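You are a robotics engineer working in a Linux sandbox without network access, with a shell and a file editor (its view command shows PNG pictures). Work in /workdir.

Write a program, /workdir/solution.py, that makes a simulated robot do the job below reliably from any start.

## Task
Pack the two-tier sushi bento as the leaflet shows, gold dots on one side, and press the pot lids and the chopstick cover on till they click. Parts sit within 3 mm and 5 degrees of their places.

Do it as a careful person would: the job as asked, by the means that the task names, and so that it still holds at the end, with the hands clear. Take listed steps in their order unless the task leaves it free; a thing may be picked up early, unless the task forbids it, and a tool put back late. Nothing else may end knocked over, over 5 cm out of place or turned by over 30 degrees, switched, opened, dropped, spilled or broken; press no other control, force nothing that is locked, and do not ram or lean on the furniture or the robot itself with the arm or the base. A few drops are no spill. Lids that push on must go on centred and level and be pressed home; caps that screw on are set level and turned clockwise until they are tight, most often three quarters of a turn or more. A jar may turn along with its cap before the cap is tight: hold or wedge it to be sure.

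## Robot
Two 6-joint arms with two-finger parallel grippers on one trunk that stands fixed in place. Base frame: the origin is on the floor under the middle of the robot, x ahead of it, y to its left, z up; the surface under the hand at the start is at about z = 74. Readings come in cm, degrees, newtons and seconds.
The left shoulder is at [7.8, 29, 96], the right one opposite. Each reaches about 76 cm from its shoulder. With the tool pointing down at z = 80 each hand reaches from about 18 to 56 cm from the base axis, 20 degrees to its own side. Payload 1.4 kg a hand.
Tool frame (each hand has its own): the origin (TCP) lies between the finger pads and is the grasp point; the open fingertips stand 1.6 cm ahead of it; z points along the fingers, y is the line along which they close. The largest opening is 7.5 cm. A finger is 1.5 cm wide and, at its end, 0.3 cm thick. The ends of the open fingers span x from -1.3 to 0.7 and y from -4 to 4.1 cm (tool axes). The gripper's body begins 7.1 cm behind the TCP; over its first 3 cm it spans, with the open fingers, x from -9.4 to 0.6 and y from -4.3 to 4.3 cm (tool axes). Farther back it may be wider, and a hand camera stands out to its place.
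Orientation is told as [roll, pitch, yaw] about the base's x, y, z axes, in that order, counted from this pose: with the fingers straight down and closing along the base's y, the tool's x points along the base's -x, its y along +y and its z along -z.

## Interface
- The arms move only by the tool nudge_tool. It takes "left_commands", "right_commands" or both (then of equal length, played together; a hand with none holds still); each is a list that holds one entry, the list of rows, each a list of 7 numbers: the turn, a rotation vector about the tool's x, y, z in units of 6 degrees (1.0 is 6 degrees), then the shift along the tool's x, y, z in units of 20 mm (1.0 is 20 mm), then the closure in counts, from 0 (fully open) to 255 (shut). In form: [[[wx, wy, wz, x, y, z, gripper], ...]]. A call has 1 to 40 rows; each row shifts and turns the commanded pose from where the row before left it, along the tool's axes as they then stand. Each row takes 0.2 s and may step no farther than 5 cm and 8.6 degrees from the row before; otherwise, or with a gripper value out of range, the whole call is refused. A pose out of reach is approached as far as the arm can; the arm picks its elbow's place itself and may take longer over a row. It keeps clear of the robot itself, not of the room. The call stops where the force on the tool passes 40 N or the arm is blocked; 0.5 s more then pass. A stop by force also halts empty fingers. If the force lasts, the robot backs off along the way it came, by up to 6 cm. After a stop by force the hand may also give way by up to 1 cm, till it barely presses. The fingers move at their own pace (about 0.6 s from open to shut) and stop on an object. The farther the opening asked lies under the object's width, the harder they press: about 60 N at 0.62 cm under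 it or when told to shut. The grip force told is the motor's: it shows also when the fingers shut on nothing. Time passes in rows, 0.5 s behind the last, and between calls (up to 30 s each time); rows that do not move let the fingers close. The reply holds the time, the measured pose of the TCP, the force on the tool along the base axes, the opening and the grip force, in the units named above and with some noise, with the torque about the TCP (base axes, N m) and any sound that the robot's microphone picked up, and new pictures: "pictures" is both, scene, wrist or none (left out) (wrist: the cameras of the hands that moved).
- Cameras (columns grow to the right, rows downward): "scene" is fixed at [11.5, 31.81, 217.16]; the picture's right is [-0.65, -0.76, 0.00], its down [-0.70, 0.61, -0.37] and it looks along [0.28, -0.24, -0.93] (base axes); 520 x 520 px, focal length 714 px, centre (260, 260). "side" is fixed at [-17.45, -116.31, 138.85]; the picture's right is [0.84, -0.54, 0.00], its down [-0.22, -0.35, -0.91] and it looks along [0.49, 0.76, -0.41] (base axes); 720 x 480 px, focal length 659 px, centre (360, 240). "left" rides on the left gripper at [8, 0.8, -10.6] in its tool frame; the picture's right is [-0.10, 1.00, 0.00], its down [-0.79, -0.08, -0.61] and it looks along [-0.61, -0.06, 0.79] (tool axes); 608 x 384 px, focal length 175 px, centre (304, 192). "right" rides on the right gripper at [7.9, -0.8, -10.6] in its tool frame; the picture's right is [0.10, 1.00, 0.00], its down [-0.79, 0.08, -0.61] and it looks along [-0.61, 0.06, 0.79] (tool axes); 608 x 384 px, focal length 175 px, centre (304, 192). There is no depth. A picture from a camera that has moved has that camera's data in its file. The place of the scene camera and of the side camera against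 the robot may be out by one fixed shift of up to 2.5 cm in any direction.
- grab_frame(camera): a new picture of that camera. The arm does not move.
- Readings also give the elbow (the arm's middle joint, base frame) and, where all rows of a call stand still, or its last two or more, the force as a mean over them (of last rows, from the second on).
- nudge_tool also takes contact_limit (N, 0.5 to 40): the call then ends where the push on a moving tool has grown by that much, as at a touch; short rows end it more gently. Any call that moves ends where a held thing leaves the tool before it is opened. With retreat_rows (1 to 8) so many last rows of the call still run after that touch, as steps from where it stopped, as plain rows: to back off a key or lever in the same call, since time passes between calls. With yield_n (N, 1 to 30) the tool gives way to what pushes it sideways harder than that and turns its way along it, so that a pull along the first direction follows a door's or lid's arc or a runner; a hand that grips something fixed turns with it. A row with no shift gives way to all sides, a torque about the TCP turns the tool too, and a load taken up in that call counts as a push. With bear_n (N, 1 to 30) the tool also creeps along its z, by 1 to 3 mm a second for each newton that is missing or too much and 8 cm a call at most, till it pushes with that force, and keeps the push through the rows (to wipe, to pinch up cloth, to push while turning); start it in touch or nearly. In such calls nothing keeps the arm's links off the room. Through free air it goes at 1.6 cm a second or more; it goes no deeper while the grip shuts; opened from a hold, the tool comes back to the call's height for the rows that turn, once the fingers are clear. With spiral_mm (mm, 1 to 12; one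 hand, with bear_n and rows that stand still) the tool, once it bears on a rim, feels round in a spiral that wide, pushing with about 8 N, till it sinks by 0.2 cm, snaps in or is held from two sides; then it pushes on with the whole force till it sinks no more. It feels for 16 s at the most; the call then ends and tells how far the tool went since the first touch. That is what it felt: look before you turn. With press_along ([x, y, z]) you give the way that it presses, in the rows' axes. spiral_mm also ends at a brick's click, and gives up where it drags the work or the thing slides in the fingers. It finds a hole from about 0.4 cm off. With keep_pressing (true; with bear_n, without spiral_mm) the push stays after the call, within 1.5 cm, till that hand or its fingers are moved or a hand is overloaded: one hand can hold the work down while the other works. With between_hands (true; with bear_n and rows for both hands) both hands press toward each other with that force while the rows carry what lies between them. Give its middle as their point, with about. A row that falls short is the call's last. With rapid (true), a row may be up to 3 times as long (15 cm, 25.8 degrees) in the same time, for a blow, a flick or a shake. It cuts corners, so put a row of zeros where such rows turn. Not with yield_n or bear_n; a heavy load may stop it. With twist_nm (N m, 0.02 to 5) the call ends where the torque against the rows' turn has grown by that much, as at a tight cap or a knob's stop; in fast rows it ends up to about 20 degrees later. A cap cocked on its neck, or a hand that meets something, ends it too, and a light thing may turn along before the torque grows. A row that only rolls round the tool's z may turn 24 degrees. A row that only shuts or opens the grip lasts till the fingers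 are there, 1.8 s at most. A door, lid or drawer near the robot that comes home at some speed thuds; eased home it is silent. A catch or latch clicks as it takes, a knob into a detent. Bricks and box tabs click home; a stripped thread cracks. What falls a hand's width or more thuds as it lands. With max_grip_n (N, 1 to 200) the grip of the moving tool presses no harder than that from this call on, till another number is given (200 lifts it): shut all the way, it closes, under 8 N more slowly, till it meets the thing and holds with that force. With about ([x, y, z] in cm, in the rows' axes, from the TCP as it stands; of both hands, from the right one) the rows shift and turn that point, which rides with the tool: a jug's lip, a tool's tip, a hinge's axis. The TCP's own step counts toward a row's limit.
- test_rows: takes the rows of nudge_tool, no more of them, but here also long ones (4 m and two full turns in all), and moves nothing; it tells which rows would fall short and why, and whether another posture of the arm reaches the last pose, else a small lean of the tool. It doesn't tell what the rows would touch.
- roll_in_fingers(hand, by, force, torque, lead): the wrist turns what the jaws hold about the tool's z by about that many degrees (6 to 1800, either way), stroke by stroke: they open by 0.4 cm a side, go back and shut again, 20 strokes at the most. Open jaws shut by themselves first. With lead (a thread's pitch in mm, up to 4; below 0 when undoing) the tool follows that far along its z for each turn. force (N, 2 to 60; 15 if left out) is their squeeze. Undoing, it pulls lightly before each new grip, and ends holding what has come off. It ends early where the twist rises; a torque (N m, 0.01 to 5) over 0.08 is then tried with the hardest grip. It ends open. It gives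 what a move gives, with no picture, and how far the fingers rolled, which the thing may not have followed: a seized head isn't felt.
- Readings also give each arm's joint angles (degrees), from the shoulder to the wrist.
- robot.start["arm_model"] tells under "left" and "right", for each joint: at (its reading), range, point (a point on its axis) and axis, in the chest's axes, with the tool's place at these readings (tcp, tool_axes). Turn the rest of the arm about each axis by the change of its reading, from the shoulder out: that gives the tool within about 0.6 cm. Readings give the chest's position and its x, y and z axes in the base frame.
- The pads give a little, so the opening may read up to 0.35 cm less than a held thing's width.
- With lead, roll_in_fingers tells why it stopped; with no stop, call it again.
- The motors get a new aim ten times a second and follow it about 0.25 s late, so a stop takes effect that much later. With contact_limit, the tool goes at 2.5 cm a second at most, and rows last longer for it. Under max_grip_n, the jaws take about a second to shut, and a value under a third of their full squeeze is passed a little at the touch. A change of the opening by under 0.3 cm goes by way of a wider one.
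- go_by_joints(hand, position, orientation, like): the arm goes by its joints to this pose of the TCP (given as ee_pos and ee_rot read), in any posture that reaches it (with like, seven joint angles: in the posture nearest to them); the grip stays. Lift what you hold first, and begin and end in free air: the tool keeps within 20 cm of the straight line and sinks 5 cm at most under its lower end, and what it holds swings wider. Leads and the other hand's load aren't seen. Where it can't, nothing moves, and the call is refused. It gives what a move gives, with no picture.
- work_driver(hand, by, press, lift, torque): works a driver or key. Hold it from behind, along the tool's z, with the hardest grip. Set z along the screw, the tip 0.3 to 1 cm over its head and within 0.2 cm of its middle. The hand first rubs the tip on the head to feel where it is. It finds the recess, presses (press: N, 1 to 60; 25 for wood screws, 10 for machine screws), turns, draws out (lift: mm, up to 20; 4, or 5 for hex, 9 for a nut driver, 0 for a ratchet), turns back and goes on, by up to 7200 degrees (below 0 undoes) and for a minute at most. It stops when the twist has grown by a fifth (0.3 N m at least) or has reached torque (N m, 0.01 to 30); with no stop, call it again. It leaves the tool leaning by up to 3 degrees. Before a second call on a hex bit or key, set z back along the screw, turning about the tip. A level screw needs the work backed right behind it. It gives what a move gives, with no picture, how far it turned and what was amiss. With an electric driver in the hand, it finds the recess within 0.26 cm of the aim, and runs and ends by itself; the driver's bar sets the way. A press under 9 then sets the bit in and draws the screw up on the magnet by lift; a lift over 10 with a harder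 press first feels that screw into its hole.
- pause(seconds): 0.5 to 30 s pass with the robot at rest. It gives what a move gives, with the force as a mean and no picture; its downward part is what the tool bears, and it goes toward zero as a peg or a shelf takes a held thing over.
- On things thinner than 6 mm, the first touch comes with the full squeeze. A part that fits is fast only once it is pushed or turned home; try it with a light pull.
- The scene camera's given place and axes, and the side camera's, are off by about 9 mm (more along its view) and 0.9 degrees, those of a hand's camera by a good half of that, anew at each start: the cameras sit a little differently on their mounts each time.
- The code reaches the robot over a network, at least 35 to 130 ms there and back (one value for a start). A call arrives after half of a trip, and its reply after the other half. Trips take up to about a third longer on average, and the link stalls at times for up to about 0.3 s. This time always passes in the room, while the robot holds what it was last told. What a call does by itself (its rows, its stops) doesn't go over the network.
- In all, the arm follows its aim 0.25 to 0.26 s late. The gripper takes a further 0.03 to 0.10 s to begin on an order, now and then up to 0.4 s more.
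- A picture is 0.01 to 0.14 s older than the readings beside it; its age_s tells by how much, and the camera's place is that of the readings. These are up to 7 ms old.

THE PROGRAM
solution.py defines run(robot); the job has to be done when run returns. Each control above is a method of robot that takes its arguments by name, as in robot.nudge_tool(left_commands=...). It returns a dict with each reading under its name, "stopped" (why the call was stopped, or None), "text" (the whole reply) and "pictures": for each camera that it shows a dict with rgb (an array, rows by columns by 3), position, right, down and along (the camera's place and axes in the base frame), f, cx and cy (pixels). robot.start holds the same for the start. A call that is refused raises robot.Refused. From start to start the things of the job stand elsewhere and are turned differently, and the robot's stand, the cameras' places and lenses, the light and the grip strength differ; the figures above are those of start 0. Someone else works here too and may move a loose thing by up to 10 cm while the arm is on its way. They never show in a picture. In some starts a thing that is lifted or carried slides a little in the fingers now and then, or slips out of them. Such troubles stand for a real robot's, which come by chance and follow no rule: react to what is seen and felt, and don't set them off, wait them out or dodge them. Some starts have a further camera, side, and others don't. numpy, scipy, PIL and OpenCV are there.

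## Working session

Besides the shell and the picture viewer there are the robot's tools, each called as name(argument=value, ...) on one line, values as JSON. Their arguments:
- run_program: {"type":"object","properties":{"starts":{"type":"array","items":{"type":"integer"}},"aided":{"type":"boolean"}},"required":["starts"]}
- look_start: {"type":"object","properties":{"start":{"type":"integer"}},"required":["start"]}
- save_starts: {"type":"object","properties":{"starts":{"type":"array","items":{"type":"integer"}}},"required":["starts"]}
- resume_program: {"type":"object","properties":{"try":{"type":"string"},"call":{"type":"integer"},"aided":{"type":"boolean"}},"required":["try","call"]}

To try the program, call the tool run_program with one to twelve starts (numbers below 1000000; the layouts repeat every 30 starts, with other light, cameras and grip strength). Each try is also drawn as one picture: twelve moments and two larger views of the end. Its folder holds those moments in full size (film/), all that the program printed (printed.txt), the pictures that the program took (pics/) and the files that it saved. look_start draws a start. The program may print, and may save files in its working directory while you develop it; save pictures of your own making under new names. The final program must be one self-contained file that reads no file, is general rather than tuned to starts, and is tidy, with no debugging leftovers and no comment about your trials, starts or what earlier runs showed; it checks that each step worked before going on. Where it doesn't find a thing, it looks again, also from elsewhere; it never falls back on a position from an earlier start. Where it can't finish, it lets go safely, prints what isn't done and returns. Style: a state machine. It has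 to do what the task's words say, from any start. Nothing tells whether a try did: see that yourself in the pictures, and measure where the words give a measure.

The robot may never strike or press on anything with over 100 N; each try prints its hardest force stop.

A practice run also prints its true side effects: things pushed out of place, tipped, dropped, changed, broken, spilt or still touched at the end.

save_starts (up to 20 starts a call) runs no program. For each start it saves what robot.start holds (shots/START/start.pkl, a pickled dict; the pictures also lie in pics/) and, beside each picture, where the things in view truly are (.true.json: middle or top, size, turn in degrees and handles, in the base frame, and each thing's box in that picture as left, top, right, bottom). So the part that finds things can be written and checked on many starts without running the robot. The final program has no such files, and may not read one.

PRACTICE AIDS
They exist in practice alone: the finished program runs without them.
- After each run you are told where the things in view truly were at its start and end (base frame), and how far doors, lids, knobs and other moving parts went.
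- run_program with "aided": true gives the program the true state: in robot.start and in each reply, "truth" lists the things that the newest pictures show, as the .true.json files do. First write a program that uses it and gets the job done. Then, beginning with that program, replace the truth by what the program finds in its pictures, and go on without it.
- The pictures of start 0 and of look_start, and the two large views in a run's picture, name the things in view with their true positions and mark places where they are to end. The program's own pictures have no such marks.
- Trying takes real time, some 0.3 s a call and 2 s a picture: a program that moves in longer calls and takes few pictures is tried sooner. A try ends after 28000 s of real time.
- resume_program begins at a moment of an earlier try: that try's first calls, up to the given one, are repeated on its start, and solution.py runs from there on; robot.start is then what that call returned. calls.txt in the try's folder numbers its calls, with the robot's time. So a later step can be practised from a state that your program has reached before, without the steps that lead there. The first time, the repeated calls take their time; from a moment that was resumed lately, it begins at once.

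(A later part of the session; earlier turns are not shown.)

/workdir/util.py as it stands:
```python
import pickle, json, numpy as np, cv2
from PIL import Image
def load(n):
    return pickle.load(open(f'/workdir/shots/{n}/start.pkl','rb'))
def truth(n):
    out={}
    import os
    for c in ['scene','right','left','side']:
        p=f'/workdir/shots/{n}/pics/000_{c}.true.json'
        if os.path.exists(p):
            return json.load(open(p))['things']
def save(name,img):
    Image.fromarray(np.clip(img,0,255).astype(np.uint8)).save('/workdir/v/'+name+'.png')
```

```bash
mkdir -p /workdir/src && cd /workdir && cat > src/exlib.py <<'EOF'
import numpy as np, pickle, math
from scipy.spatial.transform import Rotation as Rot
DOWN=np.diag([-1.,1.,-1.])
def rot(axis,deg):
    return Rot.from_euler(axis,deg,degrees=True).as_matrix()
def pose_R(rpy):
    return Rot.from_euler('xyz',rpy,degrees=True).as_matrix()@DOWN
def tool(yaw=0,tilt=0,spin=0):
    return rot('z',yaw)@rot('y',-tilt)@rot('z',spin)@DOWN
BASE={'left':np.array([6.,30.]),'right':np.array([6.,-30.])}
def ik(side,p,R):
    W=np.asarray(p)-R@np.array([4.4,0,16.64])
    d=W[:2]-BASE[side]; az=math.atan2(d[1],d[0]); r=np.hypot(*d)
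    L=rot('z',-math.degrees(az))@R
    z=L[:,2]; lat=math.asin(np.clip(z[1],-1,1)); ph=math.atan2(z[0],-z[2])
    M=(rot('y',-math.degrees(ph))@rot('x',math.degrees(lat))).T@L@DOWN
    spin=math.degrees(math.atan2(M[1,0],M[0,0]))
    r4=r-7.39*math.sin(ph)-2; h4=W[2]+7.39*math.cos(ph)-96
    D=math.hypot(r4,h4); a,b=26.4,25.224
    c=(D*D-a*a-b*b)/(2*a*b)
    e=math.degrees(math.acos(np.clip(c,-1,1)))
    q3=e+13.76
    q2=math.degrees(math.atan2(r4,h4)-math.atan2(b*math.sin(math.radians(e)),a+b*math.cos(math.radians(e))))
    q4=180-math.degrees(ph)-q2-q3
    s=-1 if side=='left' else 1
    return np.array([s*math.degrees(az),q2,q3,q4,90+(-s)*math.degrees(lat),-s*spin]),D
class Ex:
    def __init__(s,robot):
        s.r=robot; s.log=[]; s.last=robot.start
        s.cmd={h:(np.array(robot.start[h+'_ee_pos'],float),pose_R(robot.start[h+'_ee_rot'])) for h in BASE}
        s.g={h:0 for h in BASE}
        s.rec('start',robot.start)
    def rec(s,tag,o,**k):
        s.last=o
        s.log.append(dict(tag=tag,o=o,cmd={h:(c[0].copy(),c[1].copy()) for h,c in s.cmd.items()},**k))
    def meas(s,h):
        return np.array(s.last[h+'_ee_pos'],float),pose_R(s.last[h+'_ee_rot'])
    def rows(s,h,way,step=2.5,astep=6,g=None):
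        p,R=s.cmd[h]; rows=[]
        if g is not None: s.g[h]=g
        for p1,R1 in way:
            p1=np.array(p1,float)
            w=Rot.from_matrix(R.T@R1).as_rotvec(); n=max(1,math.ceil(max(np.linalg.norm(p1-p)/step,np.degrees(np.linalg.norm(w))/astep)))
            dp=(p1-p)/n
            for i in range(n):
                rows.append([*map(float,np.degrees(w/n)/6),*map(float,R.T@dp/2),s.g[h]])
                p=p+dp; R=R@Rot.from_rotvec(w/n).as_matrix()
        s.cmd[h]=(p,R)
        return rows
    def go(s,h,p,R,pics=None,tag='',step=2.5,astep=6,g=None,hold=0,via=(),**kw):
        rows=s.rows(h,list(via)+[(p,R)],step,astep,g)+[[0]*6+[s.g[h]]]*hold
        while rows:
            part,rows=rows[:40],rows[40:]
            a={h+'_commands':[part]}
            if pics and not rows: a['pictures']=pics
            o=s.r.nudge_tool(**a,**kw)
            s.rec(tag,o,hand=h)
            if o['stopped']: break
        s.show(h,tag)
        return o
    def show(s,h,tag):
        o=s.last; mp,mR=s.meas(h); p,R=s.cmd[h]
        print('%6.1f %s %-10s cmd'%(o['clock'],h[0],tag),np.round(p,2),'err',np.round(mp-p,2),np.round(np.degrees(Rot.from_matrix(mR@R.T).as_rotvec()),1),'F',o[h+'_force'],'w',o[h+'_width'],o[h+'_gripper_force'],'q',o[h+'_joint angles'],o['stopped'] or '')
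    def save(s):
        pickle.dump(s.log,open('log.pkl','wb'))
EOF
cat > src/ex1.py <<'EOF'
def run(robot):
    e=Ex(robot)
    try: body(e,robot)
    finally: e.save()
def body(e,robot):
    T=robot.start['truth']; T=T['things'] if isinstance(T,dict) else T
    print([t['name'] for t in T])
    at=lambda n:np.array([t for t in T if t['name']==n][0]['centre'])
    for h in BASE: print(h,ik(h,*e.meas(h)),e.last[h+'_joint angles'])
    h='right'
    o=e.go('left',[18,42,100],tool(30),tag='park')
    print(o['text'])
    o=e.go(h,[18,-45,100],tool(-30),tag='park',pics='scene')
    B=at('black bento tier')
    for i,(d,R) in enumerate([((0,0,16),tool(0)),((6,0,12),tool(0)),((4,0,7),tool(0)),((0,3.2,7),tool(-90+180)),((0,-3.2,7),tool(-90)),((-4,0,7),tool(0))]):
        e.go(h,B+d,R,'wrist','black%d'%i)
    for i in range(4):
        e.go(h,*e.cmd[h],None,'still')
    for i in range(6):
        e.go(h,e.cmd[h][0]+[0,0.1,0],tool(0),None,'y+')
    for i in range(6):
        e.go(h,e.cmd[h][0]+[0.1,0,0],tool(0),None,'x+')
    for i in range(6):
        e.go(h,e.cmd[h][0]+[0,0,0.1],tool(0),None,'z+')
    L=at('bento lid')
    e.go(h,B+[-4,0,14],tool(0))
    for i,(d,R) in enumerate([((6,0,12),tool(0)),((2,0,6),tool(0)),((0,-6,5),tool(0)),((0,-4,5),tool(-90)),((0,4,5),tool(85))]):
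        e.go(h,L+d,R,'wrist','lid%d'%i)
    e.go(h,L+[0,0,14],tool(0))
    Rr=at('red bento tier')
    for i,(d,R) in enumerate([((2,0,12),tool(-20,25)),((0,0,7),tool(-20,25)),((-12,0,1.5+3),tool(-10,15))]):
        e.go(h,Rr+d,R,'wrist','red%d'%i)
    e.go(h,L+[0,0,14],tool(0))
    for i,(p,R) in enumerate([((38,-20,84),tool(0)),((35,-20,79),tool(0)),((33,-20,80),tool(-80)),((33,-20,80),tool(80))]):
        e.go(h,p,R,'wrist','chop%d'%i)
    e.go(h,(45,-21,90),tool(0))
    for i,(p,R) in enumerate([((62,-21,84),tool(5,30)),((60,-21,81),tool(5,35)),((64,-21,96),tool(5,50))]):
        e.go(h,p,R,'wrist','cover%d'%i)
    e.go(h,(45,-21,92),tool(0))
    e.go(h,(36,-55,92),tool(-30))
    for nm in ('peanut sauce pot','chilli sauce pot'):
        e.go(h,at(nm)+[2,0,5],tool(-40),'wrist',nm[:6])
    e.go(h,(30,-55,92),tool(-30),'wrist','close',g=255,hold=4)
    e.go(h,(30,-55,92),tool(-30),'wrist','half',g=128,hold=4)
    h='left'
    D=at('bento divider')
    e.go(h,D+[6,0,12],tool(0),'wrist','div0')
    e.go(h,D+[4,0,5],tool(0),'wrist','div1')
    e.go(h,D+[4,0,5],tool(-80),'wrist','div2')
    e.go(h,D+[6,0,12],tool(0))
    for nm in ('rice ball','rice paper roll'):
        p=at(nm); az=np.degrees(np.arctan2(p[1]-30,p[0]-6))
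        e.go(h,p+[0,0,6],tool(az,15),'wrist',nm[:8])
    print(e.last['text'])
EOF
cat src/exlib.py src/ex1.py > solution.py
```

```text
(no output)
```

run_program(starts=[3], aided=true)

```text
start 3: the program ran to its end; ended at 100 s after 61 calls; force stops 0; side effects: none; picture: runs/004_start3/film.png
truly, at the start (base frame, cm): black bento tier middle [49.1, -21.3, 76.1], turned -95.0 degrees; red bento tier middle [56.7, -47.8, 76.4], turned -83.0 degrees; bento divider middle [30.4, 17.7, 75.9], turned -87.0 degrees; bento divider middle [33.5, 17.9, 75.9], turned -87.0 degrees; bento divider middle [36.7, 18.1, 75.9], turned -87.0 degrees; carrot maki middle [59.3, -2.1, 75.9], turned -13.0 degrees; carrot maki middle [44.2, 21.1, 75.6], turned 0.0 degrees; avocado maki middle [30.8, -7.4, 75.3], turned -135.0 degrees; avocado maki middle [29.9, 5.7, 75.3], turned 92.0 degrees; cabbage maki middle [53.2, -3.4, 75.9], turned -134.0 degrees; cabbage maki middle [56.2, 27.8, 75.3], turned -78.0 degrees; rice paper roll middle [43.4, -0.6, 75.5], turned 177.0 degrees; rice ball middle [46.6, 11.5, 75.9], turned 179.0 degrees; peanut sauce pot middle [31.7, -59.0, 75.1], turned 1.0 degrees; chilli sauce pot middle [44.5, -62.9, 75.1], turned 96.0 degrees; bento lid middle [38.8, -44.4, 75.2], turned -83.0 degrees
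truly, at the end (base frame, cm): black bento tier middle [49.1, -21.3, 76.1], turned -95.0 degrees; red bento tier middle [56.7, -47.8, 76.4], turned -83.0 degrees; bento divider middle [30.4, 17.7, 75.9], turned -87.0 degrees; bento divider middle [33.5, 17.9, 75.9], turned -87.0 degrees; bento divider middle [36.7, 18.1, 75.9], turned -87.0 degrees; carrot maki middle [59.3, -2.1, 75.9], turned -13.0 degrees; carrot maki middle [44.2, 21.1, 75.6], turned 0.0 degrees; avocado maki middle [30.8, -7.4, 75.3], turned -135.0 degrees; avocado maki middle [29.9, 5.7, 75.3], turned 92.0 degrees; cabbage maki middle [53.2, -3.4, 75.9], turned -134.0 degrees; cabbage maki middle [56.2, 27.8, 75.3], turned -78.0 degrees; rice paper roll middle [43.4, -0.6, 75.5], turned 177.0 degrees; rice ball middle [46.6, 11.5, 75.9], turned 179.0 degrees; peanut sauce pot middle [31.7, -59.0, 75.1], turned 1.0 degrees; chilli sauce pot middle [44.5, -62.9, 75.1], turned 96.0 degrees; bento lid middle [38.8, -44.4, 75.2], turned -83.0 degrees
7.51 0.1 q [17.0, 48.2, 0.0, 45.8, 84.3, 86.8, -31.6] 
  75.3 r            cmd [ 36. -55.  92.] err [13.66 33.24  1.23] [ 2.5 -2.4 75.4] F [-0.7, -0.5, -0.7] w 7.51 0.0 q [12.6, 52.9, 0.0, 38.3, 87.8, 87.0, -32.7] 
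  77.4 r peanut     cmd [ 33.7 -59.   80.1] err [19.43 34.58  1.09] [ 2.3 -2.3 76. ] F [-3.8, -0.7, 0.2] w 7.51 0.0 q [8.2, 64.5, 0.0, 43.8, 70.8, 87.1, -27.8] 
  78.5 r chilli     cmd [ 46.5 -62.9  80.1] err [ 8.14 40.61  1.18] [ 2.2 -2.7 75.6] F [-2.2, -0.2, 0.3] w 7.51 0.0 q [10.2, 76.5, 0.0, 19.7, 82.5, 87.1, -25.4] 
  81.8 r close      cmd [ 30. -55.  92.] err [13.01 18.45 -0.13] [ 2.4 -2.  75.2] F [0.9, -0.1, 0.8] w 0.0 43.0 q [-6.1, 30.2, 0.0, 79.9, 70.2, 87.1, -51.3] 
  83.8 r half       cmd [ 30. -55.  92.] err [13.01 18.42 -0.1 ] [ 2.5 -2.1 75.6] F [1.3, 0.6, 1.1] w 3.71 0.0 q [-6.1, 30.1, 0.0, 79.9, 70.2, 87.1, -51.8] 
  87.3 l div0       cmd [36.4 17.7 87.9] err [-0.27  0.17  0.14] [ 0.  -0.1  0.2] F [-1.7, 0.8, -0.4] w 7.49 0.0 q [19.4, 23.8, 0.0, 98.6, 57.5, 90.0, 19.5] 
  88.5 l div1       cmd [34.4 17.7 80.9] err [0.14 0.07 0.47] [-0.2 -0.4  0.2] F [1.3, -0.5, 1.0] w 7.49 0.0 q [20.3, 27.1, 0.0, 110.6, 41.9, 90.0, 20.5] 
  92.0 l div2       cmd [34.4 17.7 80.9] err [ 0.06  0.   -0.05] [0.1 0.5 0.8] F [-0.2, 0.7, 0.3] w 7.49 0.1 q [29.5, 25.8, 0.0, 114.2, 40.5, 89.8, -49.8] 
  95.5 l            cmd [36.4 17.7 87.9] err [-0.14  0.03 -0.32] [ 0.2  0.3 -0.5] F [0.2, 0.4, -0.1] w 7.49 0.1 q [19.6, 25.0, 0.0, 98.1, 57.2, 90.1, 19.1] 
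  97.4 l rice bal   cmd [46.6 11.5 81.9] err [-0.12  0.35  0.17] [0.1 0.3 0.6] F [1.1, -1.5, 0.8] w 7.49 0.1 q [24.2, 40.7, 0.0, 85.4, 39.2, 90.1, 0.2] 
  99.5 l rice pap   cmd [43.4 -0.6 81.5] err [0.04 0.05 0.05] [-0.1 -0.2  0.5] F [-2.6, 2.8, 0.8] w 7.49 0.0 q [39.2, 49.6, 0.0, 70.7, 44.5, 90.1, 0.3] 
clock: 99.5
left_ee_pos: [43.44, -0.55, 81.55]
left_ee_rot: [0.0, -15.2, -38.8]
left_force: [-2.6, 2.8, 0.8]
left_moment: [0.01, -0.02, 0.02]
left_width: 7.49
left_gripper_force: 0.0
left_joint angles: [39.2, 49.6, 0.0, 70.7, 44.5, 90.1, 0.3]
left_elbow: [23.2, 15.97, 113.01]
right_ee_pos: [42.96, -36.6, 91.9]
right_ee_rot: [2.0, -2.1, 45.6]
right_force: [0.7, -0.6, 0.7]
right_moment: [-0.01, 0.0, 0.02]
right_width: 3.71
right_gripper_force: 0.1
right_joint angles: [-6.1, 30.1, 0.0, 80.0, 70.2, 87.1, -51.8]
right_elbow: [21.06, -31.79, 118.64]
left joints allow a turn about the tool's z of: [120.0, -120.0]
chest position: [-0.01, -0.02, 96.0]
chest axes: [[1.0, 0.0, 0.0], [0.0, 1.0, 0.0], [0.0, 0.0, 1.0]]
```

```bash
cd /workdir; ls runs/004_start3 runs/004_start3/pics | head -30; cut -c1-230 runs/004_start3/printed.txt | head -75; head -5 runs/004_start3/calls.txt | cut -c1-300
```

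```text
runs/004_start3:
calls.txt
film
film.png
log.pkl
pics
printed.txt
solution.py

runs/004_start3/pics:
000_left.json
000_left.png
000_right.json
000_right.png
000_scene.json
000_scene.png
000_side.json
000_side.png
002_scene.json
002_scene.png
003_right.json
003_right.png
004_right.json
004_right.png
005_right.json
005_right.png
007_right.json
007_right.png
008_right.json
008_right.png
['black bento tier', 'red bento tier', 'bento divider', 'bento divider', 'bento divider', 'carrot maki', 'carrot maki', 'avocado maki', 'avocado maki', 'cabbage maki', 'cabbage maki', 'rice paper roll', 'rice ball', 'peanut sauce 
left (array([44.45174074, 17.60836222, 88.04426454, 73.92129773, 90.13586519,
       44.25053743]), 41.15768843894823) [44.4, 17.6, 0.0, 88.0, 74.0, 90.1, 44.2]
right (array([-40.95146406,   4.33511085, 104.30629376,  70.8352957 ,
        90.60511786, -40.85422746]), 36.33884829904484) [-41.0, 4.4, 0.0, 104.3, 70.9, 90.6, -40.8]
   3.8 l park       cmd [ 18.  42. 100.] err [ 0.01 -0.08 -0.06] [ 0.5 -0.1  0. ] F [0.1, -0.6, 0.1] w 7.49 0.1 q [-41.5, -13.2, 0.0, 111.8, 81.1, 90.4, -11.4] 
clock: 3.8
left_ee_pos: [18.01, 41.92, 99.94]
left_ee_rot: [0.4, -0.3, 30.0]
left_force: [0.1, -0.6, 0.1]
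left_moment: [0.02, -0.02, 0.05]
left_width: 7.49
left_gripper_force: 0.1
left_joint angles: [-41.5, -13.2, 0.0, 111.8, 81.1, 90.4, -11.4]
left_elbow: [3.05, 27.59, 121.64]
right_ee_pos: [23.66, -49.35, 96.15]
right_ee_rot: [-0.8, 0.0, -0.1]
right_force: [0.7, 0.3, -0.5]
right_moment: [-0.02, 0.0, 0.02]
right_width: 7.51
right_gripper_force: 0.0
right_joint angles: [-40.9, 4.4, 0.0, 104.3, 70.9, 90.6, -40.8]
right_elbow: [8.98, -32.56, 122.37]
left joints allow a turn about the tool's z of: [110.0, -140.0]
chest position: [-0.01, -0.02, 96.0]
chest axes: [[1.0, 0.0, 0.0], [0.0, 1.0, 0.0], [0.0, 0.0, 1.0]]
   5.5 r park       cmd [ 18. -45. 100.] err [ 0.14 -0.11 -0.04] [-0.2 -0.1  0.4] F [-0.6, -0.4, 0.9] w 7.51 0.1 q [-47.2, -8.0, 0.0, 107.6, 80.3, 90.0, -17.6] 
   9.3 r black0     cmd [ 49.1 -21.3  92.1] err [ 0.04 -0.42  0.23] [ 0.2 -0.2 -0.5] F [-2.5, -1.4, -1.3] w 7.51 0.2 q [9.8, 54.2, 0.0, 38.3, 87.2, 89.8, 10.3] 
  10.2 r black1     cmd [ 55.1 -21.3  88.1] err [-5.17 -0.33  3.38] [ 0.2 -0.6 -0.3] F [-2.3, -1.0, -1.1] w 7.51 0.1 q [9.7, 56.8, 0.0, 35.3, 87.3, 89.9, 10.0] 
  11.4 r black2     cmd [ 53.1 -21.3  83.1] err [-5.2  -0.23  3.14] [ 0.2 -0.1  0. ] F [2.2, -0.1, 0.6] w 7.51 0.0 q [10.3, 49.2, 0.0, 61.4, 69.4, 89.9, 10.3] 
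  15.3 r black3     cmd [ 49.1 -18.1  83.1] err [-5.14 -0.12  3.16] [-0.2  0.1 -0.4] F [0.4, 0.4, 0.4] w 7.51 0.0 q [23.1, 35.2, 0.0, 85.4, 59.5, 90.2, -66.5] 
  17.9 r black4     cmd [ 49.1 -24.5  83.1] err [-5.28  4.91  3.23] [   0.3   -0.  -131.7] F [-1.3, -0.1, -0.6] w 7.51 0.0 q [21.1, 25.9, 0.0, 99.8, 54.1, 90.0, -117.2] 
  18.7 r black5     cmd [ 45.1 -21.3  83.1] err [-1.27  1.62  3.23] [ -0.3  -0.  138.2] F [0.5, 0.7, -0.9] w 7.51 0.1 q [21.0, 25.9, 0.0, 99.8, 54.2, 90.1, -117.2] 
  19.6 r still      cmd [ 45.1 -21.3  83.1] err [-1.27  1.62  3.24] [ -0.3  -0.  138.2] F [-0.3, 0.5, 0.2] w 7.51 0.1 q [21.0, 25.9, 0.0, 99.7, 54.2, 90.1, -117.2] 
  20.4 r still      cmd [ 45.1 -21.3  83.1] err [-1.27  1.62  3.24] [ -0.3  -0.  138.2] F [-0.4, -0.8, -0.1] w 7.51 0.0 q [21.0, 25.9, 0.0, 99.7, 54.2, 90.1, -117.2] 
  21.2 r still      cmd [ 45.1 -21.3  83.1] err [-1.27  1.63  3.24] [ -0.3  -0.  138.2] F [-0.6, 0.1, 0.1] w 7.51 0.0 q [21.0, 25.9, 0.0, 99.7, 54.2, 90.1, -117.2] 
  22.1 r still      cmd [ 45.1 -21.3  83.1] err [-1.26  1.63  3.24] [-3.000e-01 -1.000e-01  1.382e+02] F [-0.2, -0.2, -0.2] w 7.51 0.0 q [21.0, 25.9, 0.0, 99.7, 54.2, 90.1, -117.2] 
  22.9 r y+         cmd [ 45.1 -21.2  83.1] err [-1.26  1.52  3.25] [-3.000e-01 -1.000e-01  1.382e+02] F [0.3, 0.6, -0.7] w 7.51 0.0 q [21.0, 25.9, 0.0, 99.7, 54.2, 90.1, -117.2] 
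  23.8 r y+         cmd [ 45.1 -21.1  83.1] err [-1.31  1.41  3.23] [ -0.3  -0.  138.2] F [0.5, 0.6, 0.3] w 7.51 0.1 q [21.0, 25.8, 0.0, 99.8, 54.2, 90.1, -117.2] 
  24.6 r y+         cmd [ 45.1 -21.   83.1] err [-1.48  1.21  3.18] [-1.000e-01  0.000e+00  1.382e+02] F [0.3, 0.7, -1.3] w 7.51 0.0 q [21.0, 25.6, 0.0, 100.3, 54.1, 90.1, -117.2] 
  25.4 r y+         cmd [ 45.1 -20.9  83.1] err [-1.55  1.05  3.1 ] [-1.000e-01  2.000e-01  1.381e+02] F [0.7, 1.1, 0.2] w 7.51 0.1 q [20.9, 25.5, 0.0, 100.6, 53.9, 90.1, -117.2] 
  26.3 r y+         cmd [ 45.1 -20.8  83.1] err [-1.63  0.9   3.14] [-1.000e-01  2.000e-01  1.381e+02] F [1.3, -0.1, 0.2] w 7.51 0.0 q [20.9, 25.3, 0.0, 100.8, 53.9, 90.1, -117.2] 
  27.1 r y+         cmd [ 45.1 -20.7  83.1] err [-1.7   0.75  3.17] [-1.000e-01  2.000e-01  1.381e+02] F [1.2, 0.1, -0.2] w 7.51 0.0 q [20.9, 25.1, 0.0, 101.0, 53.9, 90.1, -117.2] 
  27.9 r x+         cmd [ 45.2 -20.7  83.1] err [-1.81  0.75  3.17] [0.000e+00 1.000e-01 1.381e+02] F [0.4, 1.2, -0.9] w 7.51 0.0 q [20.9, 25.1, 0.0, 101.0, 53.9, 90.1, -117.2] 
  28.8 r x+         cmd [ 45.3 -20.7  83.1] err [-1.97  0.76  3.2 ] [-1.000e-01  2.000e-01  1.382e+02] F [-0.1, -0.9, -0.3] w 7.51 0.0 q [21.0, 25.0, 0.0, 101.2, 53.9, 90.1, -117.2] 
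  29.7 r x+         cmd [ 45.4 -20.7  83.1] err [-2.17  0.73  3.26] [-1.000e-01  0.000e+00  1.382e+02] F [1.9, 0.5, -0.8] w 7.51 0.0 q [20.9, 24.6, 0.0, 101.5, 53.8, 90.1, -117.2] 
  30.5 r x+         cmd [ 45.5 -20.7  83.1] err [-2.29  0.8   3.24] [-1.000e-01  0.000e+00  1.382e+02] F [0.4, 0.2, 0.2] w 7.51 0.0 q [21.0, 24.7, 0.0, 101.5, 53.8, 90.1, -117.2] 
  31.4 r x+         cmd [ 45.6 -20.7  83.1] err [-2.45  0.87  3.16] [-1.000e-01  0.000e+00  1.383e+02] F [2.9, 0.3, 0.1] w 7.51 0.0 q [21.2, 24.6, 0.0, 101.8, 53.6, 90.1, -117.1] 
  32.2 r x+         cmd [ 45.7 -20.7  83.1] err [-2.63  0.88  3.11] [0.000e+00 1.000e-01 1.384e+02] F [0.7, 0.3, -0.1] w 7.51 0.0 q [21.2, 24.6, 0.0, 101.9, 53.5, 90.1, -117.1] 
  33.0 r z+         cmd [ 45.7 -20.7  83.2] err [-2.63  0.87  3.05] [-1.000e-01  2.000e-01  1.384e+02] F [0.9, 0.0, 0.2] w 7.51 0.1 q [21.2, 24.6, 0.0, 101.9, 53.5, 90.1, -117.1] 
  33.9 r z+         cmd [ 45.7 -20.7  83.3] err [-2.63  0.87  2.95] [-1.000e-01  2.000e-01  1.384e+02] F [1.0, 0.5, 0.5] w 7.51 0.0 q [21.2, 24.6, 0.0, 101.9, 53.5, 90.1, -117.1] 
  34.7 r z+         cmd [ 45.7 -20.7  83.4] err [-2.63  0.88  2.89] [-1.000e-01  2.000e-01  1.384e+02] F [0.4, 0.8, 0.5] w 7.51 0.1 q [21.2, 24.5, 0.0, 101.9, 53.6, 90.1, -117.1] 
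  35.5 r z+         cmd [ 45.7 -20.7  83.5] err [-2.68  0.85  2.87] [-1.000e-01  0.000e+00  1.384e+02] F [-0.8, -0.2, 0.8] w 7.51 0.0 q [21.2, 24.4, 0.0, 101.9, 53.7, 90.1, -117.1] 
  36.4 r z+         cmd [ 45.7 -20.7  83.6] err [-2.7   0.85  2.92] [-1.000e-01  2.000e-01  1.384e+02] F [-0.1, 0.2, -0.4] w 7.51 0.0 q [21.2, 24.2, 0.0, 101.8, 54.1, 90.1, -117.1] 
  37.2 r z+         cmd [ 45.7 -20.7  83.7] err [-2.71  0.92  2.96] [-1.000e-01  0.000e+00  1.384e+02] F [-0.9, -0.3, -1.2] w 7.51 0.1 q [21.3, 24.1, 0.0, 101.6, 54.3, 90.1, -117.1] 
  38.5 r            cmd [ 45.1 -21.3  90.1] err [-1.38  1.71  2.87] [1.000e-01 2.000e-01 1.384e+02] F [-0.1, 0.2, -1.4] w 7.51 0.2 q [21.2, 22.2, 0.0, 89.4, 68.5, 90.1, -117.1] 
  40.3 r lid0       cmd [ 44.8 -44.4  87.2] err [ 7.85 34.41  4.65] [ -0.6  -0.6 138.7] F [-3.3, -1.1, -0.8] w 7.51 0.0 q [27.9, 56.8, 0.0, 34.5, 88.0, 90.1, -110.9] 
  41.5 r lid1       cmd [ 40.8 -44.4  81.2] err [14.76 32.15  4.95] [ -0.8  -0.7 138.8] F [0.2, 1.3, 0.8] w 7.51 0.1 q [24.1, 61.3, 0.0, 39.2, 78.8, 90.1, -114.7] 
  42.5 r lid2       cmd [ 38.8 -50.4  80.2] err [18.   38.88  5.48] [ -0.8  -0.7 138.9] F [-0.1, -0.2, -0.4] w 7.51 0.0 q [24.2, 72.4, 0.0, 18.3, 88.5, 90.0, -114.7] 
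  43.5 r lid3       cmd [ 38.8 -48.4  80.2] err [17.76 36.53  4.96] [   0.9   -0.2 -136.7] F [0.5, 0.5, 0.4] w 7.51 0.0 q [24.2, 72.0, 0.0, 20.4, 87.0, 90.2, -109.1] 
  44.6 r lid4       cmd [ 38.8 -40.4  80.2] err [17.89 28.49  4.94] [-0.4 -0.9 56. ] F [2.5, 0.7, -0.2] w 7.51 0.1 q [23.9, 66.6, 0.0, 31.1, 81.4, 90.3, -117.1] 
  45.6 r            cmd [ 38.8 -44.4  89.2] err [18.28 32.23 -2.98] [ -2.   -1.3 136.1] F [1.5, 1.1, 0.2] w 7.51 0.0 q [23.7, 69.7, 0.0, 22.7, 85.8, 90.4, -112.5] 
  48.1 r red0       cmd [ 58.7 -47.8  88.4] err [-13.47  51.56  -3.54] [ -1.4  -0.  135.6] F [2.2, 2.0, 0.2] w 7.51 0.1 q [37.7, 60.0, 0.0, 43.8, 70.1, 66.6, -76.7] 
  49.4 r red1       cmd [ 56.7 -47.8  83.4] err [-10.01  50.45  -2.92] [ -1.7  -0.5 135.4] F [0.5, -0.3, -0.7] w 7.51 0.1 q [35.8, 62.8, 0.0, 48.4, 63.0, 66.4, -78.7] 
  50.8 r red2       cmd [ 44.7 -47.8  80.9] err [ 7.53 45.07 -2.11] [  2.   -4.2 132.1] F [-1.0, -0.5, 0.7] w 7.51 0.0 q [29.4, 78.2, 0.0, 21.2, 79.6, 71.7, -92.7] 
  52.7 r            cmd [ 38.8 -44.4  89.2] err [14.88 34.41 -3.13] [  2.4  -3.6 132.2] F [-1.0, -0.5, 0.0] w 7.51 0.0 q [26.4, 59.6, 0.0, 42.0, 77.5, 86.8, -105.9] 
  55.3 r chop0      cmd [ 38. -20.  84.] err [-0.4  -4.97 -3.29] [  2.3  -3.2 131.7] F [1.3, -0.4, -0.8] w 7.51 0.1 q [14.4, 18.5, 0.0, 125.0, 36.3, 86.8, -117.3] 
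  56.2 r chop1      cmd [ 35. -20.  79.] err [ 2.89 -5.18  1.08] [  1.8  -3.7 131.1] F [-1.0, 0.1, -0.1] w 7.51 0.1 q [13.9, 19.5, 0.0, 125.4, 34.3, 86.8, -117.3] 
  59.6 r chop2      cmd [ 33. -20.  80.] err [ 6.29 -6.8   0.91] [  1.4  -3.7 132.1] F [0.0, 0.2, 0.8] w 7.51 0.1 q [9.1, 29.9, 0.0, 106.8, 42.6, 87.0, -43.0] 
  63.1 r chop3      cmd [ 33. -20.  80.] err [ 6.19 -6.66  0.73] [ 3.  -0.9 48.3] F [1.7, -0.1, 0.8] w 7.51 0.0 q [11.0, 20.8, 0.0, 121.5, 37.4, 87.0, -117.2] 
  66.5 r            cmd [ 45. -21.  90.] err [3.01 1.96 1.24] [ 2.9 -1.2 48.8] F [-3.2, -0.8, -1.0] w 7.51 0.1 q [16.6, 48.1, 0.0, 51.7, 79.5, 87.1, -32.2] 
  68.8 r cover0     cmd [ 62. -21.  84.] err [-2.67 14.79  2.29] [ 2.5 -1.2 48.4] F [-5.1, -1.0, 0.7] w 7.51 0.0 q [21.0, 63.5, 0.0, 36.9, 52.3, 72.3, -27.7] 
  69.8 r cover1     cmd [ 60. -21.  81.] err [-2.15 13.99  1.71] [ 2.5 -1.  48.7] F [3.8, 2.0, -1.5] w 7.51 0.1 q [19.9, 53.7, 0.0, 65.5, 29.5, 69.3, -27.4] 
  71.9 r cover2     cmd [ 64. -21.  96.] err [-3.44 16.01  1.5 ] [ 2.4 -0.7 48.7] F [-2.5, -0.5, -0.5] w 7.51 0.0 q [18.6, 46.2, 0.0, 52.7, 35.5, 62.2, -22.4] 
  74.3 r            cmd [ 45. -21.  92.] err [2.99 2.44 1.68] [ 3.  -2.1 48.6] F [2.0, -0.3, -0.2] w 7.51 0.1 q [17.0, 48.2, 0.0, 45.8, 84.3, 86.8, -31.6] 
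1 3.8 s nudge_tool
2 5.5 s nudge_tool
3 9.3 s nudge_tool
4 10.2 s nudge_tool
5 11.4 s nudge_tool
```

```bash
cd /workdir && cat >> util.py <<'EOF'
def log(run):
    import glob
    return pickle.load(open(glob.glob(f'/workdir/runs/{run}*/log.pkl')[0],'rb'))
def pics(L):
    return [(e['tag'],c,p,e) for e in L for c,p in (e['o'].get('pictures') or {}).items()]
def grid(name,ims,cols=2,scale=1,labels=None):
    ims=[cv2.resize(i,None,fx=scale,fy=scale,interpolation=cv2.INTER_CUBIC) if scale!=1 else i.copy() for i in ims]
    H=max(i.shape[0] for i in ims);W=max(i.shape[1] for i in ims)
    out=np.zeros((H*((len(ims)+cols-1)//cols),W*cols,3),np.uint8)
    for k,i in enumerate(ims):
        i=np.ascontiguousarray(np.clip(i,0,255).astype(np.uint8))
        if i.ndim==2: i=cv2.cvtColor(i,cv2.COLOR_GRAY2RGB)
        if labels: cv2.putText(i,str(labels[k]),(3,14),0,0.45,(255,255,0),1)
        out[k//cols*H:k//cols*H+i.shape[0],k%cols*W:k%cols*W+i.shape[1]]=i
    save(name,out)
def gam(i,g=0.6): return (255*(i/255.)**g).astype(np.uint8)
EOF
python3 -c "
from util import *
P=pics(log('004'))
sel=[p for p in P if p[0] in('black2','black3','div1','div2')]
grid('a',[gam(p[2]['rgb'][40:300,130:480]) for p in sel],2,2.2,[p[0] for p in sel])
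"
```

```text
(no output)
```

View /workdir/v/a.png

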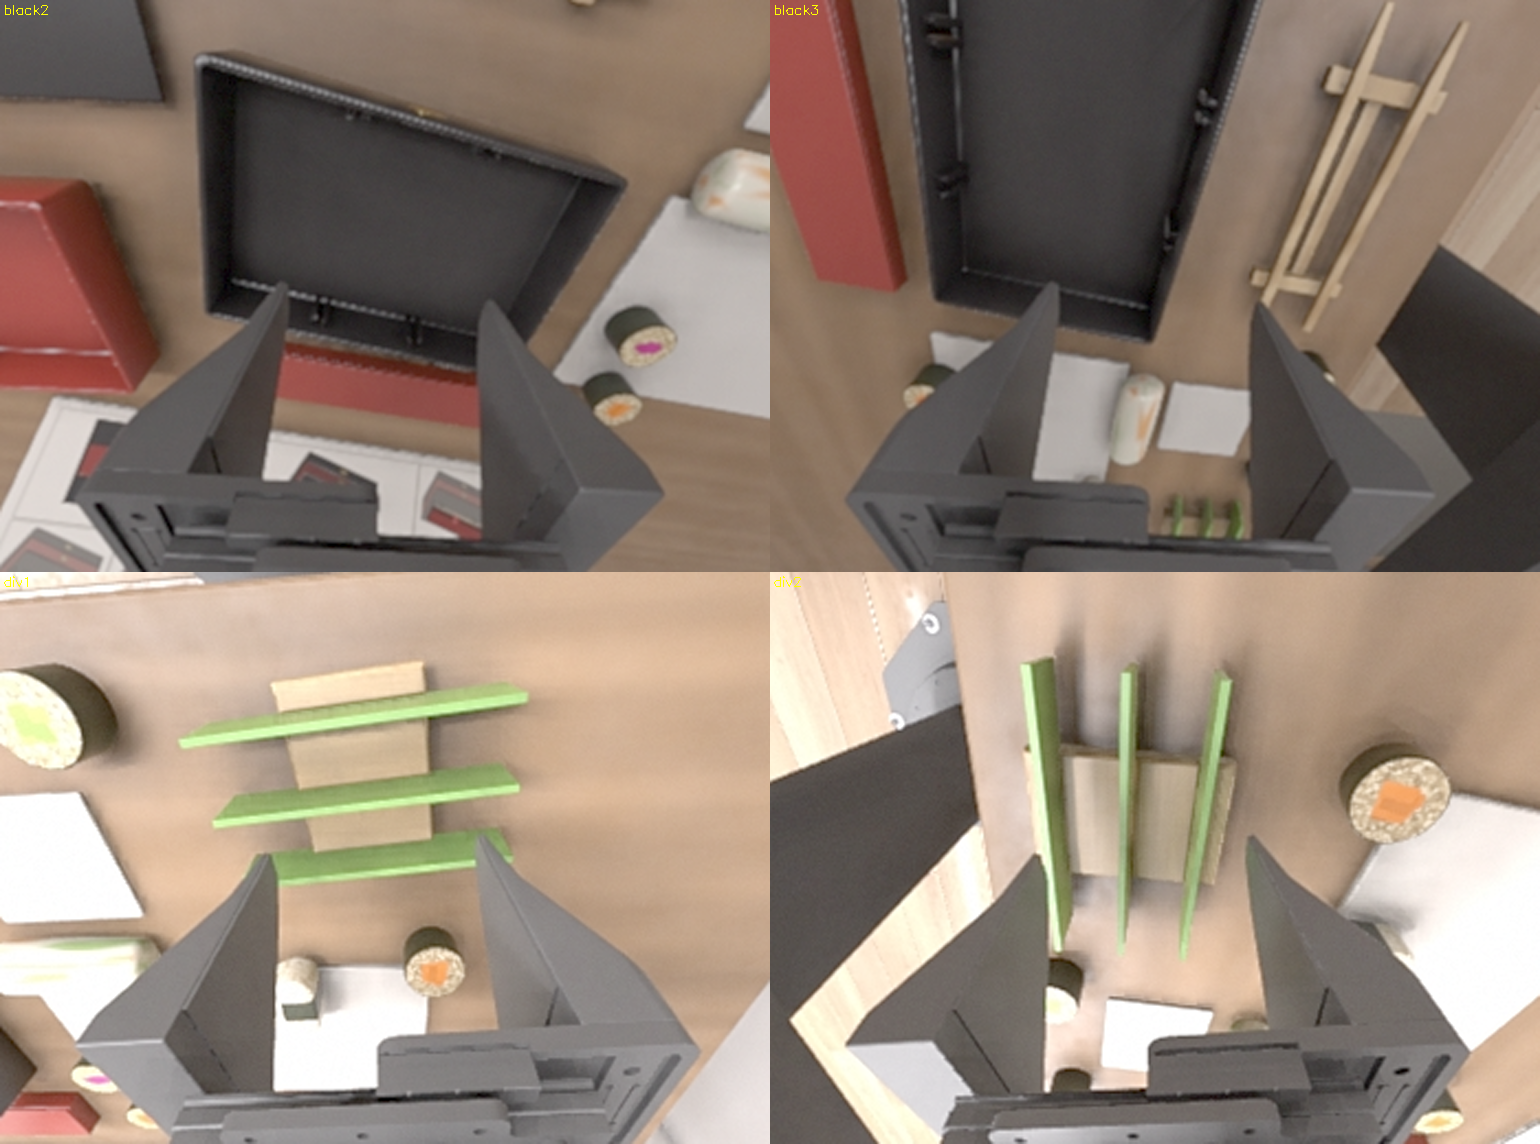

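```bash
cd /workdir && cat >> util.py <<'EOF'
def camM(p): return np.array(p['position'],float),np.array([p['right'],p['down'],p['along']],float).T
def ray(p,uv):
    C,M=camM(p); uv=np.atleast_2d(uv)
    return C,np.c_[(uv[:,0]+.5-p['cx'])/p['f'],(uv[:,1]+.5-p['cy'])/p['f'],np.ones(len(uv))]@M.T
def onplane(p,uv,z):
    C,d=ray(p,uv); return C+d*((z-C[2])/d[:,2:3])
def proj(p,X):
    C,M=camM(p); Y=(np.atleast_2d(X)-C)@M
    return Y[:,:2]/Y[:,2:]*p['f']+[p['cx']-.5,p['cy']-.5]
EOF
cat > leaf2.py <<'EOF'
from util import *
im=load(1)['pictures']['scene']['rgb']
src=np.float32([[110+40/5,10+335/5],[110+988/5,10+45/5],[110+1068/5,10+650/5],[110+243/5,10+925/5]])-0.4
sift=cv2.SIFT_create()
up=lambda im:cv2.cvtColor(cv2.resize(im,None,fx=3,fy=3,interpolation=cv2.INTER_CUBIC),cv2.COLOR_RGB2GRAY)
g0=up(im);mask=np.zeros_like(g0);cv2.fillPoly(mask,[(src*3).astype(np.int32)],255)
k0,d0=sift.detectAndCompute(g0,mask)
np.set_printoptions(precision=1,suppress=True)
for n in (1,19,27,10,3):
    p=load(n)['pictures']['scene']
    k,d=sift.detectAndCompute(up(p['rgb']),None)
    m=[a for a,b in cv2.BFMatcher().knnMatch(d0,d,k=2) if a.distance<0.8*b.distance]
    Hm,inl=cv2.findHomography(np.float32([k0[a.queryIdx].pt for a in m]),np.float32([k[a.trainIdx].pt for a in m]),cv2.RANSAC,3)
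    c=(cv2.perspectiveTransform(src[None]*3+1,Hm)[0]-1)/3
    B=onplane(p,c[[3,2]],74.2); u=B[1]-B[0]
    C,d=ray(p,c[:2]); T=np.array([C+d[i]*((B[i]-C)@u)/(d[i]@u) for i in range(2)])
    t=truth(n)[0]; off=onplane(p,[(t['box'][0]+t['box'][2])/2,(t['box'][1]+t['box'][3])/2],76.1)[0]-t['centre']
    print(n,B-off,T-off,np.linalg.norm(u),off,t['centre'])
EOF
python3 leaf2.py; python3 -c "
from util import *
grid('a',[load(19)['pictures']['scene']['rgb'],load(19)['pictures']['side']['rgb']],2,1.2)"
```

```text
1 [[ 71.    4.4  74.2]
 [ 72.2 -38.2  74.2]] [[ 87.5   4.9  99.3]
 [ 87.5 -37.8 100.7]] 42.65961072953643 [ 1.  -0.5  0. ] [52.4, -19.8, 76.1]
19 [[ 61.9  -6.   74.2]
 [ 63.7 -48.7  74.2]] [[ 76.4  -5.4 101.6]
 [ 78.8 -48.1 100.8]] 42.721313778549955 [0.5 0.4 0. ] [37.2, -24.0, 76.1]
27 [[ 59.2   4.9  74.2]
 [ 66.  -37.4  74.2]] [[ 73.7   7.2 101.5]
 [ 81.3 -35.  100.6]] 42.797777425905 [ 1.9 -0.9  0. ] [37.9, -15.6, 76.1]
10 [[ 66.1  -3.6  74.2]
 [ 69.6 -45.6  74.2]] [[ 81.3  -2.3 100.4]
 [ 84.2 -44.4 101. ]] 42.146091559202745 [-0.8  2.3  0. ] [42.5, -25.0, 76.1]
3 [[ 71.5  -4.6  74.2]
 [ 69.2 -47.4  74.2]] [[ 86.9  -5.4  98.1]
 [ 84.3 -48.2 107. ]] 42.8639036174967 [-1.3  1.7  0. ] [49.1, -21.3, 76.1]
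```

View /workdir/v/a.png

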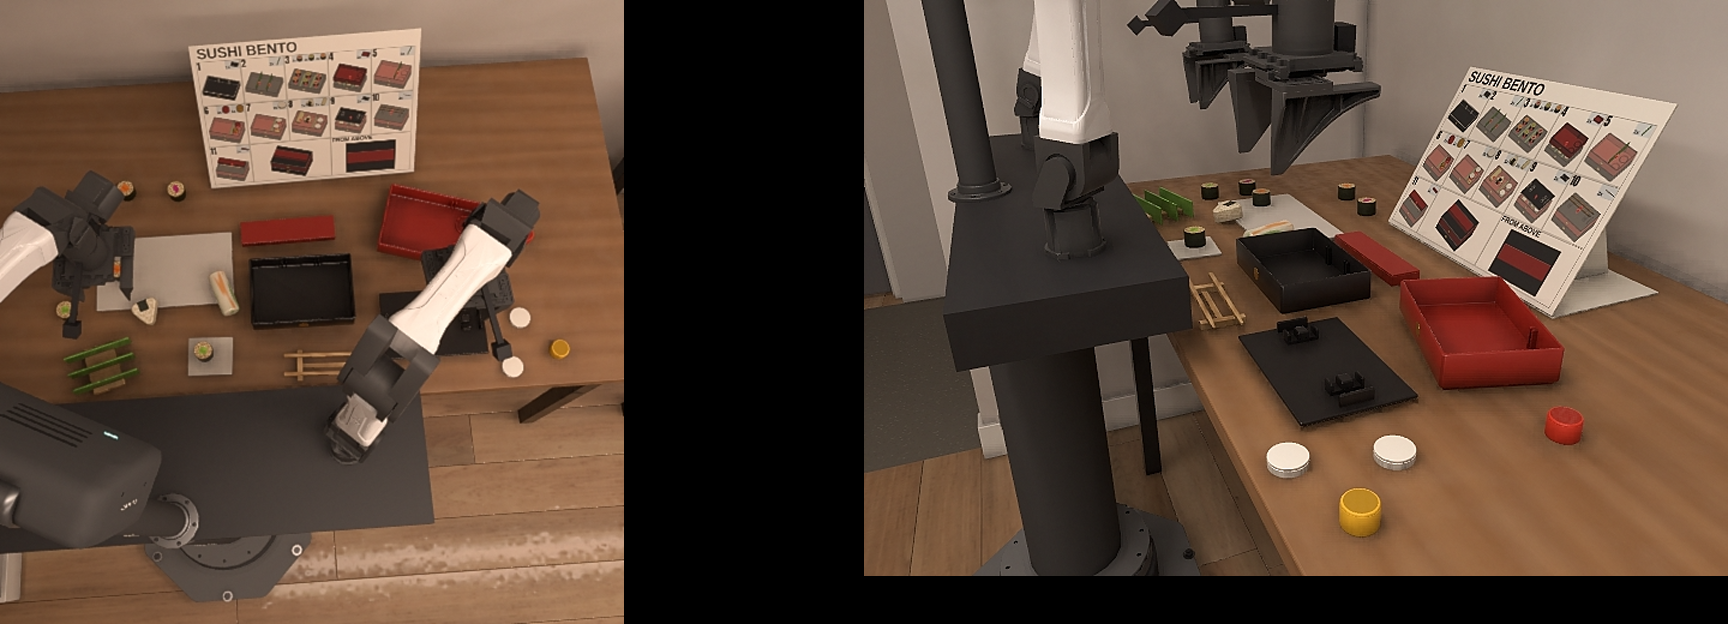

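```bash
cd /workdir && cat > src/exlib.py <<'EOF'
import numpy as np, pickle, math
from scipy.spatial.transform import Rotation as Rot
np.set_printoptions(suppress=True,linewidth=250)
DOWN=np.diag([-1.,1.,-1.])
def rot(axis,deg):
    return Rot.from_euler(axis,deg,degrees=True).as_matrix()
def pose_R(rpy):
    return Rot.from_euler('xyz',rpy,degrees=True).as_matrix()@DOWN
def tool(yaw=0,tilt=0,spin=0):
    return rot('z',yaw)@rot('y',-tilt)@rot('z',spin)@DOWN
BASE={'left':np.array([6.,30.]),'right':np.array([6.,-30.])}
WR=np.array([4.4,0,16.64])
def cyl(side,p,R):
    W=np.asarray(p)-R@WR
    d=W[:2]-BASE[side]; az=math.degrees(math.atan2(d[1],d[0])); r=np.hypot(*d)
    L=rot('z',-az)@R
    z=L[:,2]; lat=math.degrees(math.asin(np.clip(z[1],-1,1))); ph=math.degrees(math.atan2(z[0],-z[2]))
    M=(rot('y',-ph)@rot('x',lat)).T@L@DOWN
    return np.array([az,r,W[2],ph,lat,math.degrees(math.atan2(M[1,0],M[0,0]))])
def uncyl(side,c):
    az,r,z,ph,lat,spin=c
    R=rot('z',az)@rot('y',-ph)@rot('x',lat)@rot('z',spin)@DOWN
    W=np.array([BASE[side][0]+r*math.cos(math.radians(az)),BASE[side][1]+r*math.sin(math.radians(az)),z])
    return W+R@WR,R
def ik(side,p,R):
    az,r,z,ph,lat,spin=cyl(side,p,R)
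    r4=r-7.39*math.sin(math.radians(ph))-2; h4=z+7.39*math.cos(math.radians(ph))-96
    D=math.hypot(r4,h4); a,b=26.4,25.224
    e=math.acos(np.clip((D*D-a*a-b*b)/(2*a*b),-1,1))
    q3=math.degrees(e)+13.76
    q2=math.degrees(math.atan2(r4,h4)-math.atan2(b*math.sin(e),a+b*math.cos(e)))
    s=-1 if side=='left' else 1
    return np.array([s*az,q2,q3,180-ph-q2-q3,90-s*lat,-s*spin]),D
def ok(side,p,R):
    q,D=ik(side,p,R)
    return D<51.4 and abs(q[3])<86.5 and abs(q[5])<116 and q[2]<170 and q[1]<116
def azim(h,p): return math.degrees(math.atan2(p[1]-BASE[h][1],p[0]-BASE[h][0]))
def reach(h,p,yaw=None,tilt=0):
    az=azim(h,p)
    for t in range(tilt,90,2):
        R=tool(az,t,0 if yaw is None else yaw-az)
        if ok(h,p,R): return R
    print('NO REACH',p,yaw); return None
class Ex:
    def __init__(s,robot):
        s.r=robot; s.log=[]; s.last=robot.start
        s.cmd={h:(np.array(robot.start[h+'_ee_pos'],float),pose_R(robot.start[h+'_ee_rot'])) for h in BASE}
        s.g={h:0 for h in BASE}
        s.rec('start',robot.start)
    def rec(s,tag,o,**k):
        s.last=o
        s.log.append(dict(tag=tag,o=o,cmd={h:(c[0].copy(),c[1].copy()) for h,c in s.cmd.items()},**k))
    def meas(s,h):
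        return np.array(s.last[h+'_ee_pos'],float),pose_R(s.last[h+'_ee_rot'])
    def path(s,h,p1,R1,step,astep,arc):
        p,R=s.cmd[h]; p1=np.array(p1,float)
        if arc:
            c0,c1=cyl(h,p,R),cyl(h,p1,R1)
            P=[uncyl(h,c0+(c1-c0)*t) for t in np.linspace(0,1,21)]
            n=max(1,math.ceil(20*max(max(np.linalg.norm(a[0]-b[0])/step,np.degrees(Rot.from_matrix(a[1].T@b[1]).magnitude())/astep) for a,b in zip(P,P[1:]))))
            return [uncyl(h,c0+(c1-c0)*(i+1)/n) for i in range(n)]
        w=Rot.from_matrix(R.T@R1).as_rotvec(); n=max(1,math.ceil(max(np.linalg.norm(p1-p)/step,np.degrees(np.linalg.norm(w))/astep)))
        return [(p+(p1-p)*(i+1)/n,R@Rot.from_rotvec(w*(i+1)/n).as_matrix()) for i in range(n)]
    def go(s,h,p,R=None,pics=None,tag='',step=3,astep=7,g=None,hold=0,arc=True,**kw):
        if R is None: R=s.cmd[h][1]
        way=s.path(h,p,R,step,astep,arc)
        if not all(ok(h,*w) for w in way):
            print('SKIP',tag,p,ik(h,p,R)); return None
        if g is not None: s.g[h]=g
        rows=[]; p,R=s.cmd[h]
        for p1,R1 in way:
            rows.append([*map(float,np.degrees(Rot.from_matrix(R.T@R1).as_rotvec())/6),*map(float,R.T@(p1-p)/2),s.g[h]]); p,R=p1,R1
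        s.cmd[h]=(p,R)
        rows+=[[0]*6+[s.g[h]]]*hold
        while rows:
            part,rows=rows[:40],rows[40:]
            a={h+'_commands':[part]}
            if pics and not rows: a['pictures']=pics
            o=s.r.nudge_tool(**a,**kw)
            s.rec(tag,o,hand=h)
            if o['stopped']: break
        s.show(h,tag)
        if o['stopped']: s.cmd[h]=s.meas(h)
        return o
    def by(s,h,d,**kw): return s.go(h,s.cmd[h][0]+d,arc=False,**kw)
    def show(s,h,tag):
        o=s.last; mp,mR=s.meas(h); p,R=s.cmd[h]
        print('%3d %6.1f %s %-8s'%(len(s.log)-1,o['clock'],h[0],tag),np.round(mp,2),'err',np.round(mp-p,2),np.round(np.degrees(Rot.from_matrix(mR@R.T).as_rotvec()),1),'F',o[h+'_force'],'w',o[h+'_width'],o[h+'_gripper_force'],o['stopped'] or '',*[(k,v) for k,v in o.items() if 'sound' in k or 'hear' in k or 'micro' in k])
    def save(s):
        pickle.dump(s.log,open('log.pkl','wb'))
def run(robot):
    e=Ex(robot)
    T=robot.start.get('truth',[]); T=T['things'] if isinstance(T,dict) else T
    at=lambda n,k=0:np.array([t for t in T if t['name']==n][k]['centre'])
    try: body(e,robot,at,T)
    finally: e.save()
EOF
cat > src/ex2.py <<'EOF'
def body(e,robot,at,T):
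    h='right'
    e.go('left',[18,42,100],tool(30),tag='park')
    e.go(h,[18,-45,100],tool(-30),tag='park',pics='scene')
    B=at('black bento tier')
    def look(p,yaw,tilt,tag,spin=0):
        return e.go(h,p,tool(yaw,tilt,spin),'wrist',tag)
    look(B+[0,0,16],0,0,'b')
    for d,yaw,tilt in [((6,0,12),0,0),((4,0,4.5),0,0),((8,3,4.5),0,0),((0,3.2,4.5),90,0),((3,6,4.5),90,0),((0,-3.2,4.5),-90,0),((3,-6,4.5),-90,0),((12,3.2,7),10,25),((8,0,7),10,25),((-2,0,6),10,25),((-4,0,6),10,0)]:
        look(B+d,yaw,tilt,'black')
    for i in range(3): e.by(h,[0,0,0],tag='still')
    for d in ([0,.1,0],[.1,0,0],[0,0,.1],[0,-.1,0],[-.1,0,0],[0,0,-.1]):
        for i in range(6): e.by(h,d,tag='step',pics='wrist' if i==5 else None)
    L=at('bento lid')
    look(B+[-4,0,10],0,0,'up')
    for d,yaw,tilt in [((6,0,12),0,0),((2,0,4),0,0),((3,-6,3),0,0),((3,6,3),0,0),((0,-8,3),-90,0),((0,0,3),-90,0),((0,8,3),70,0),((5,-6,4),-20,25),((1,-8,4),-70,25)]:
        look(L+d,yaw,tilt,'lid')
    look(L+[0,0,12],-30,0,'up')
    Rr=at('red bento tier')
    for d,yaw,tilt in [((2,0,12),-20,15),((3,0,5),-20,10),((8,-4,8),-20,25),((-2,-5,5),-20,0),((0,-6,5),-100,0),((-10,0,4),-15,20)]:
        look(Rr+d,yaw,tilt,'red')
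    look(L+[0,0,12],-30,0,'up')
    for p,yaw in [((28,-24,83),0),((26,-24,79),0),((24,-27,79),-80),((24,-20,79),90)]:
        look(p,yaw,0,'chop')
    look((40,-24,88),0,0,'up')
    for p,yaw,tilt in [((52,-22,84),5,5),((52,-22,81),5,20),((50,-22,81),90,0),((50,-26,81),-90,0)]:
        look(p,yaw,tilt,'cover')
    look((45,-26,95),0,20,'up')
    look((55,-27,102),2,80,'leaf')
    for y in (-27,-20,-34):
        for x,z in ((73,100),(71,97),(69,94.5),(67,91.5)):
            look((x,y,z),2,88,'leaf')
        look((66,y,97),2,88,'leaf')
    look((50,-27,102),2,60,'up')
    look((36,-55,90),-30,0,'up')
    for nm in ('peanut sauce pot','chilli sauce pot'):
        p=at(nm); a=azim(h,p)
        e.go(h,p+[0,0,8],reach(h,p+[0,0,8]),'wrist','pot')
        e.go(h,p+[2,-2,3.5],reach(h,p+[2,-2,3.5],tilt=10),'wrist','pot')
        e.go(h,p+[0,0,8],reach(h,p+[0,0,8]),None,'up')
    look((28,-66,79),-50,20,'plid')
    look((30,-55,90),-30,0,'up')
    for g in (255,200,128,60,0):
        e.go(h,(30,-55,90),tool(-30),'wrist','grip',g=g,hold=4)
    print(e.last['text'])
EOF
cat src/exlib.py src/ex2.py > solution.py
```

```text
(no output)
```

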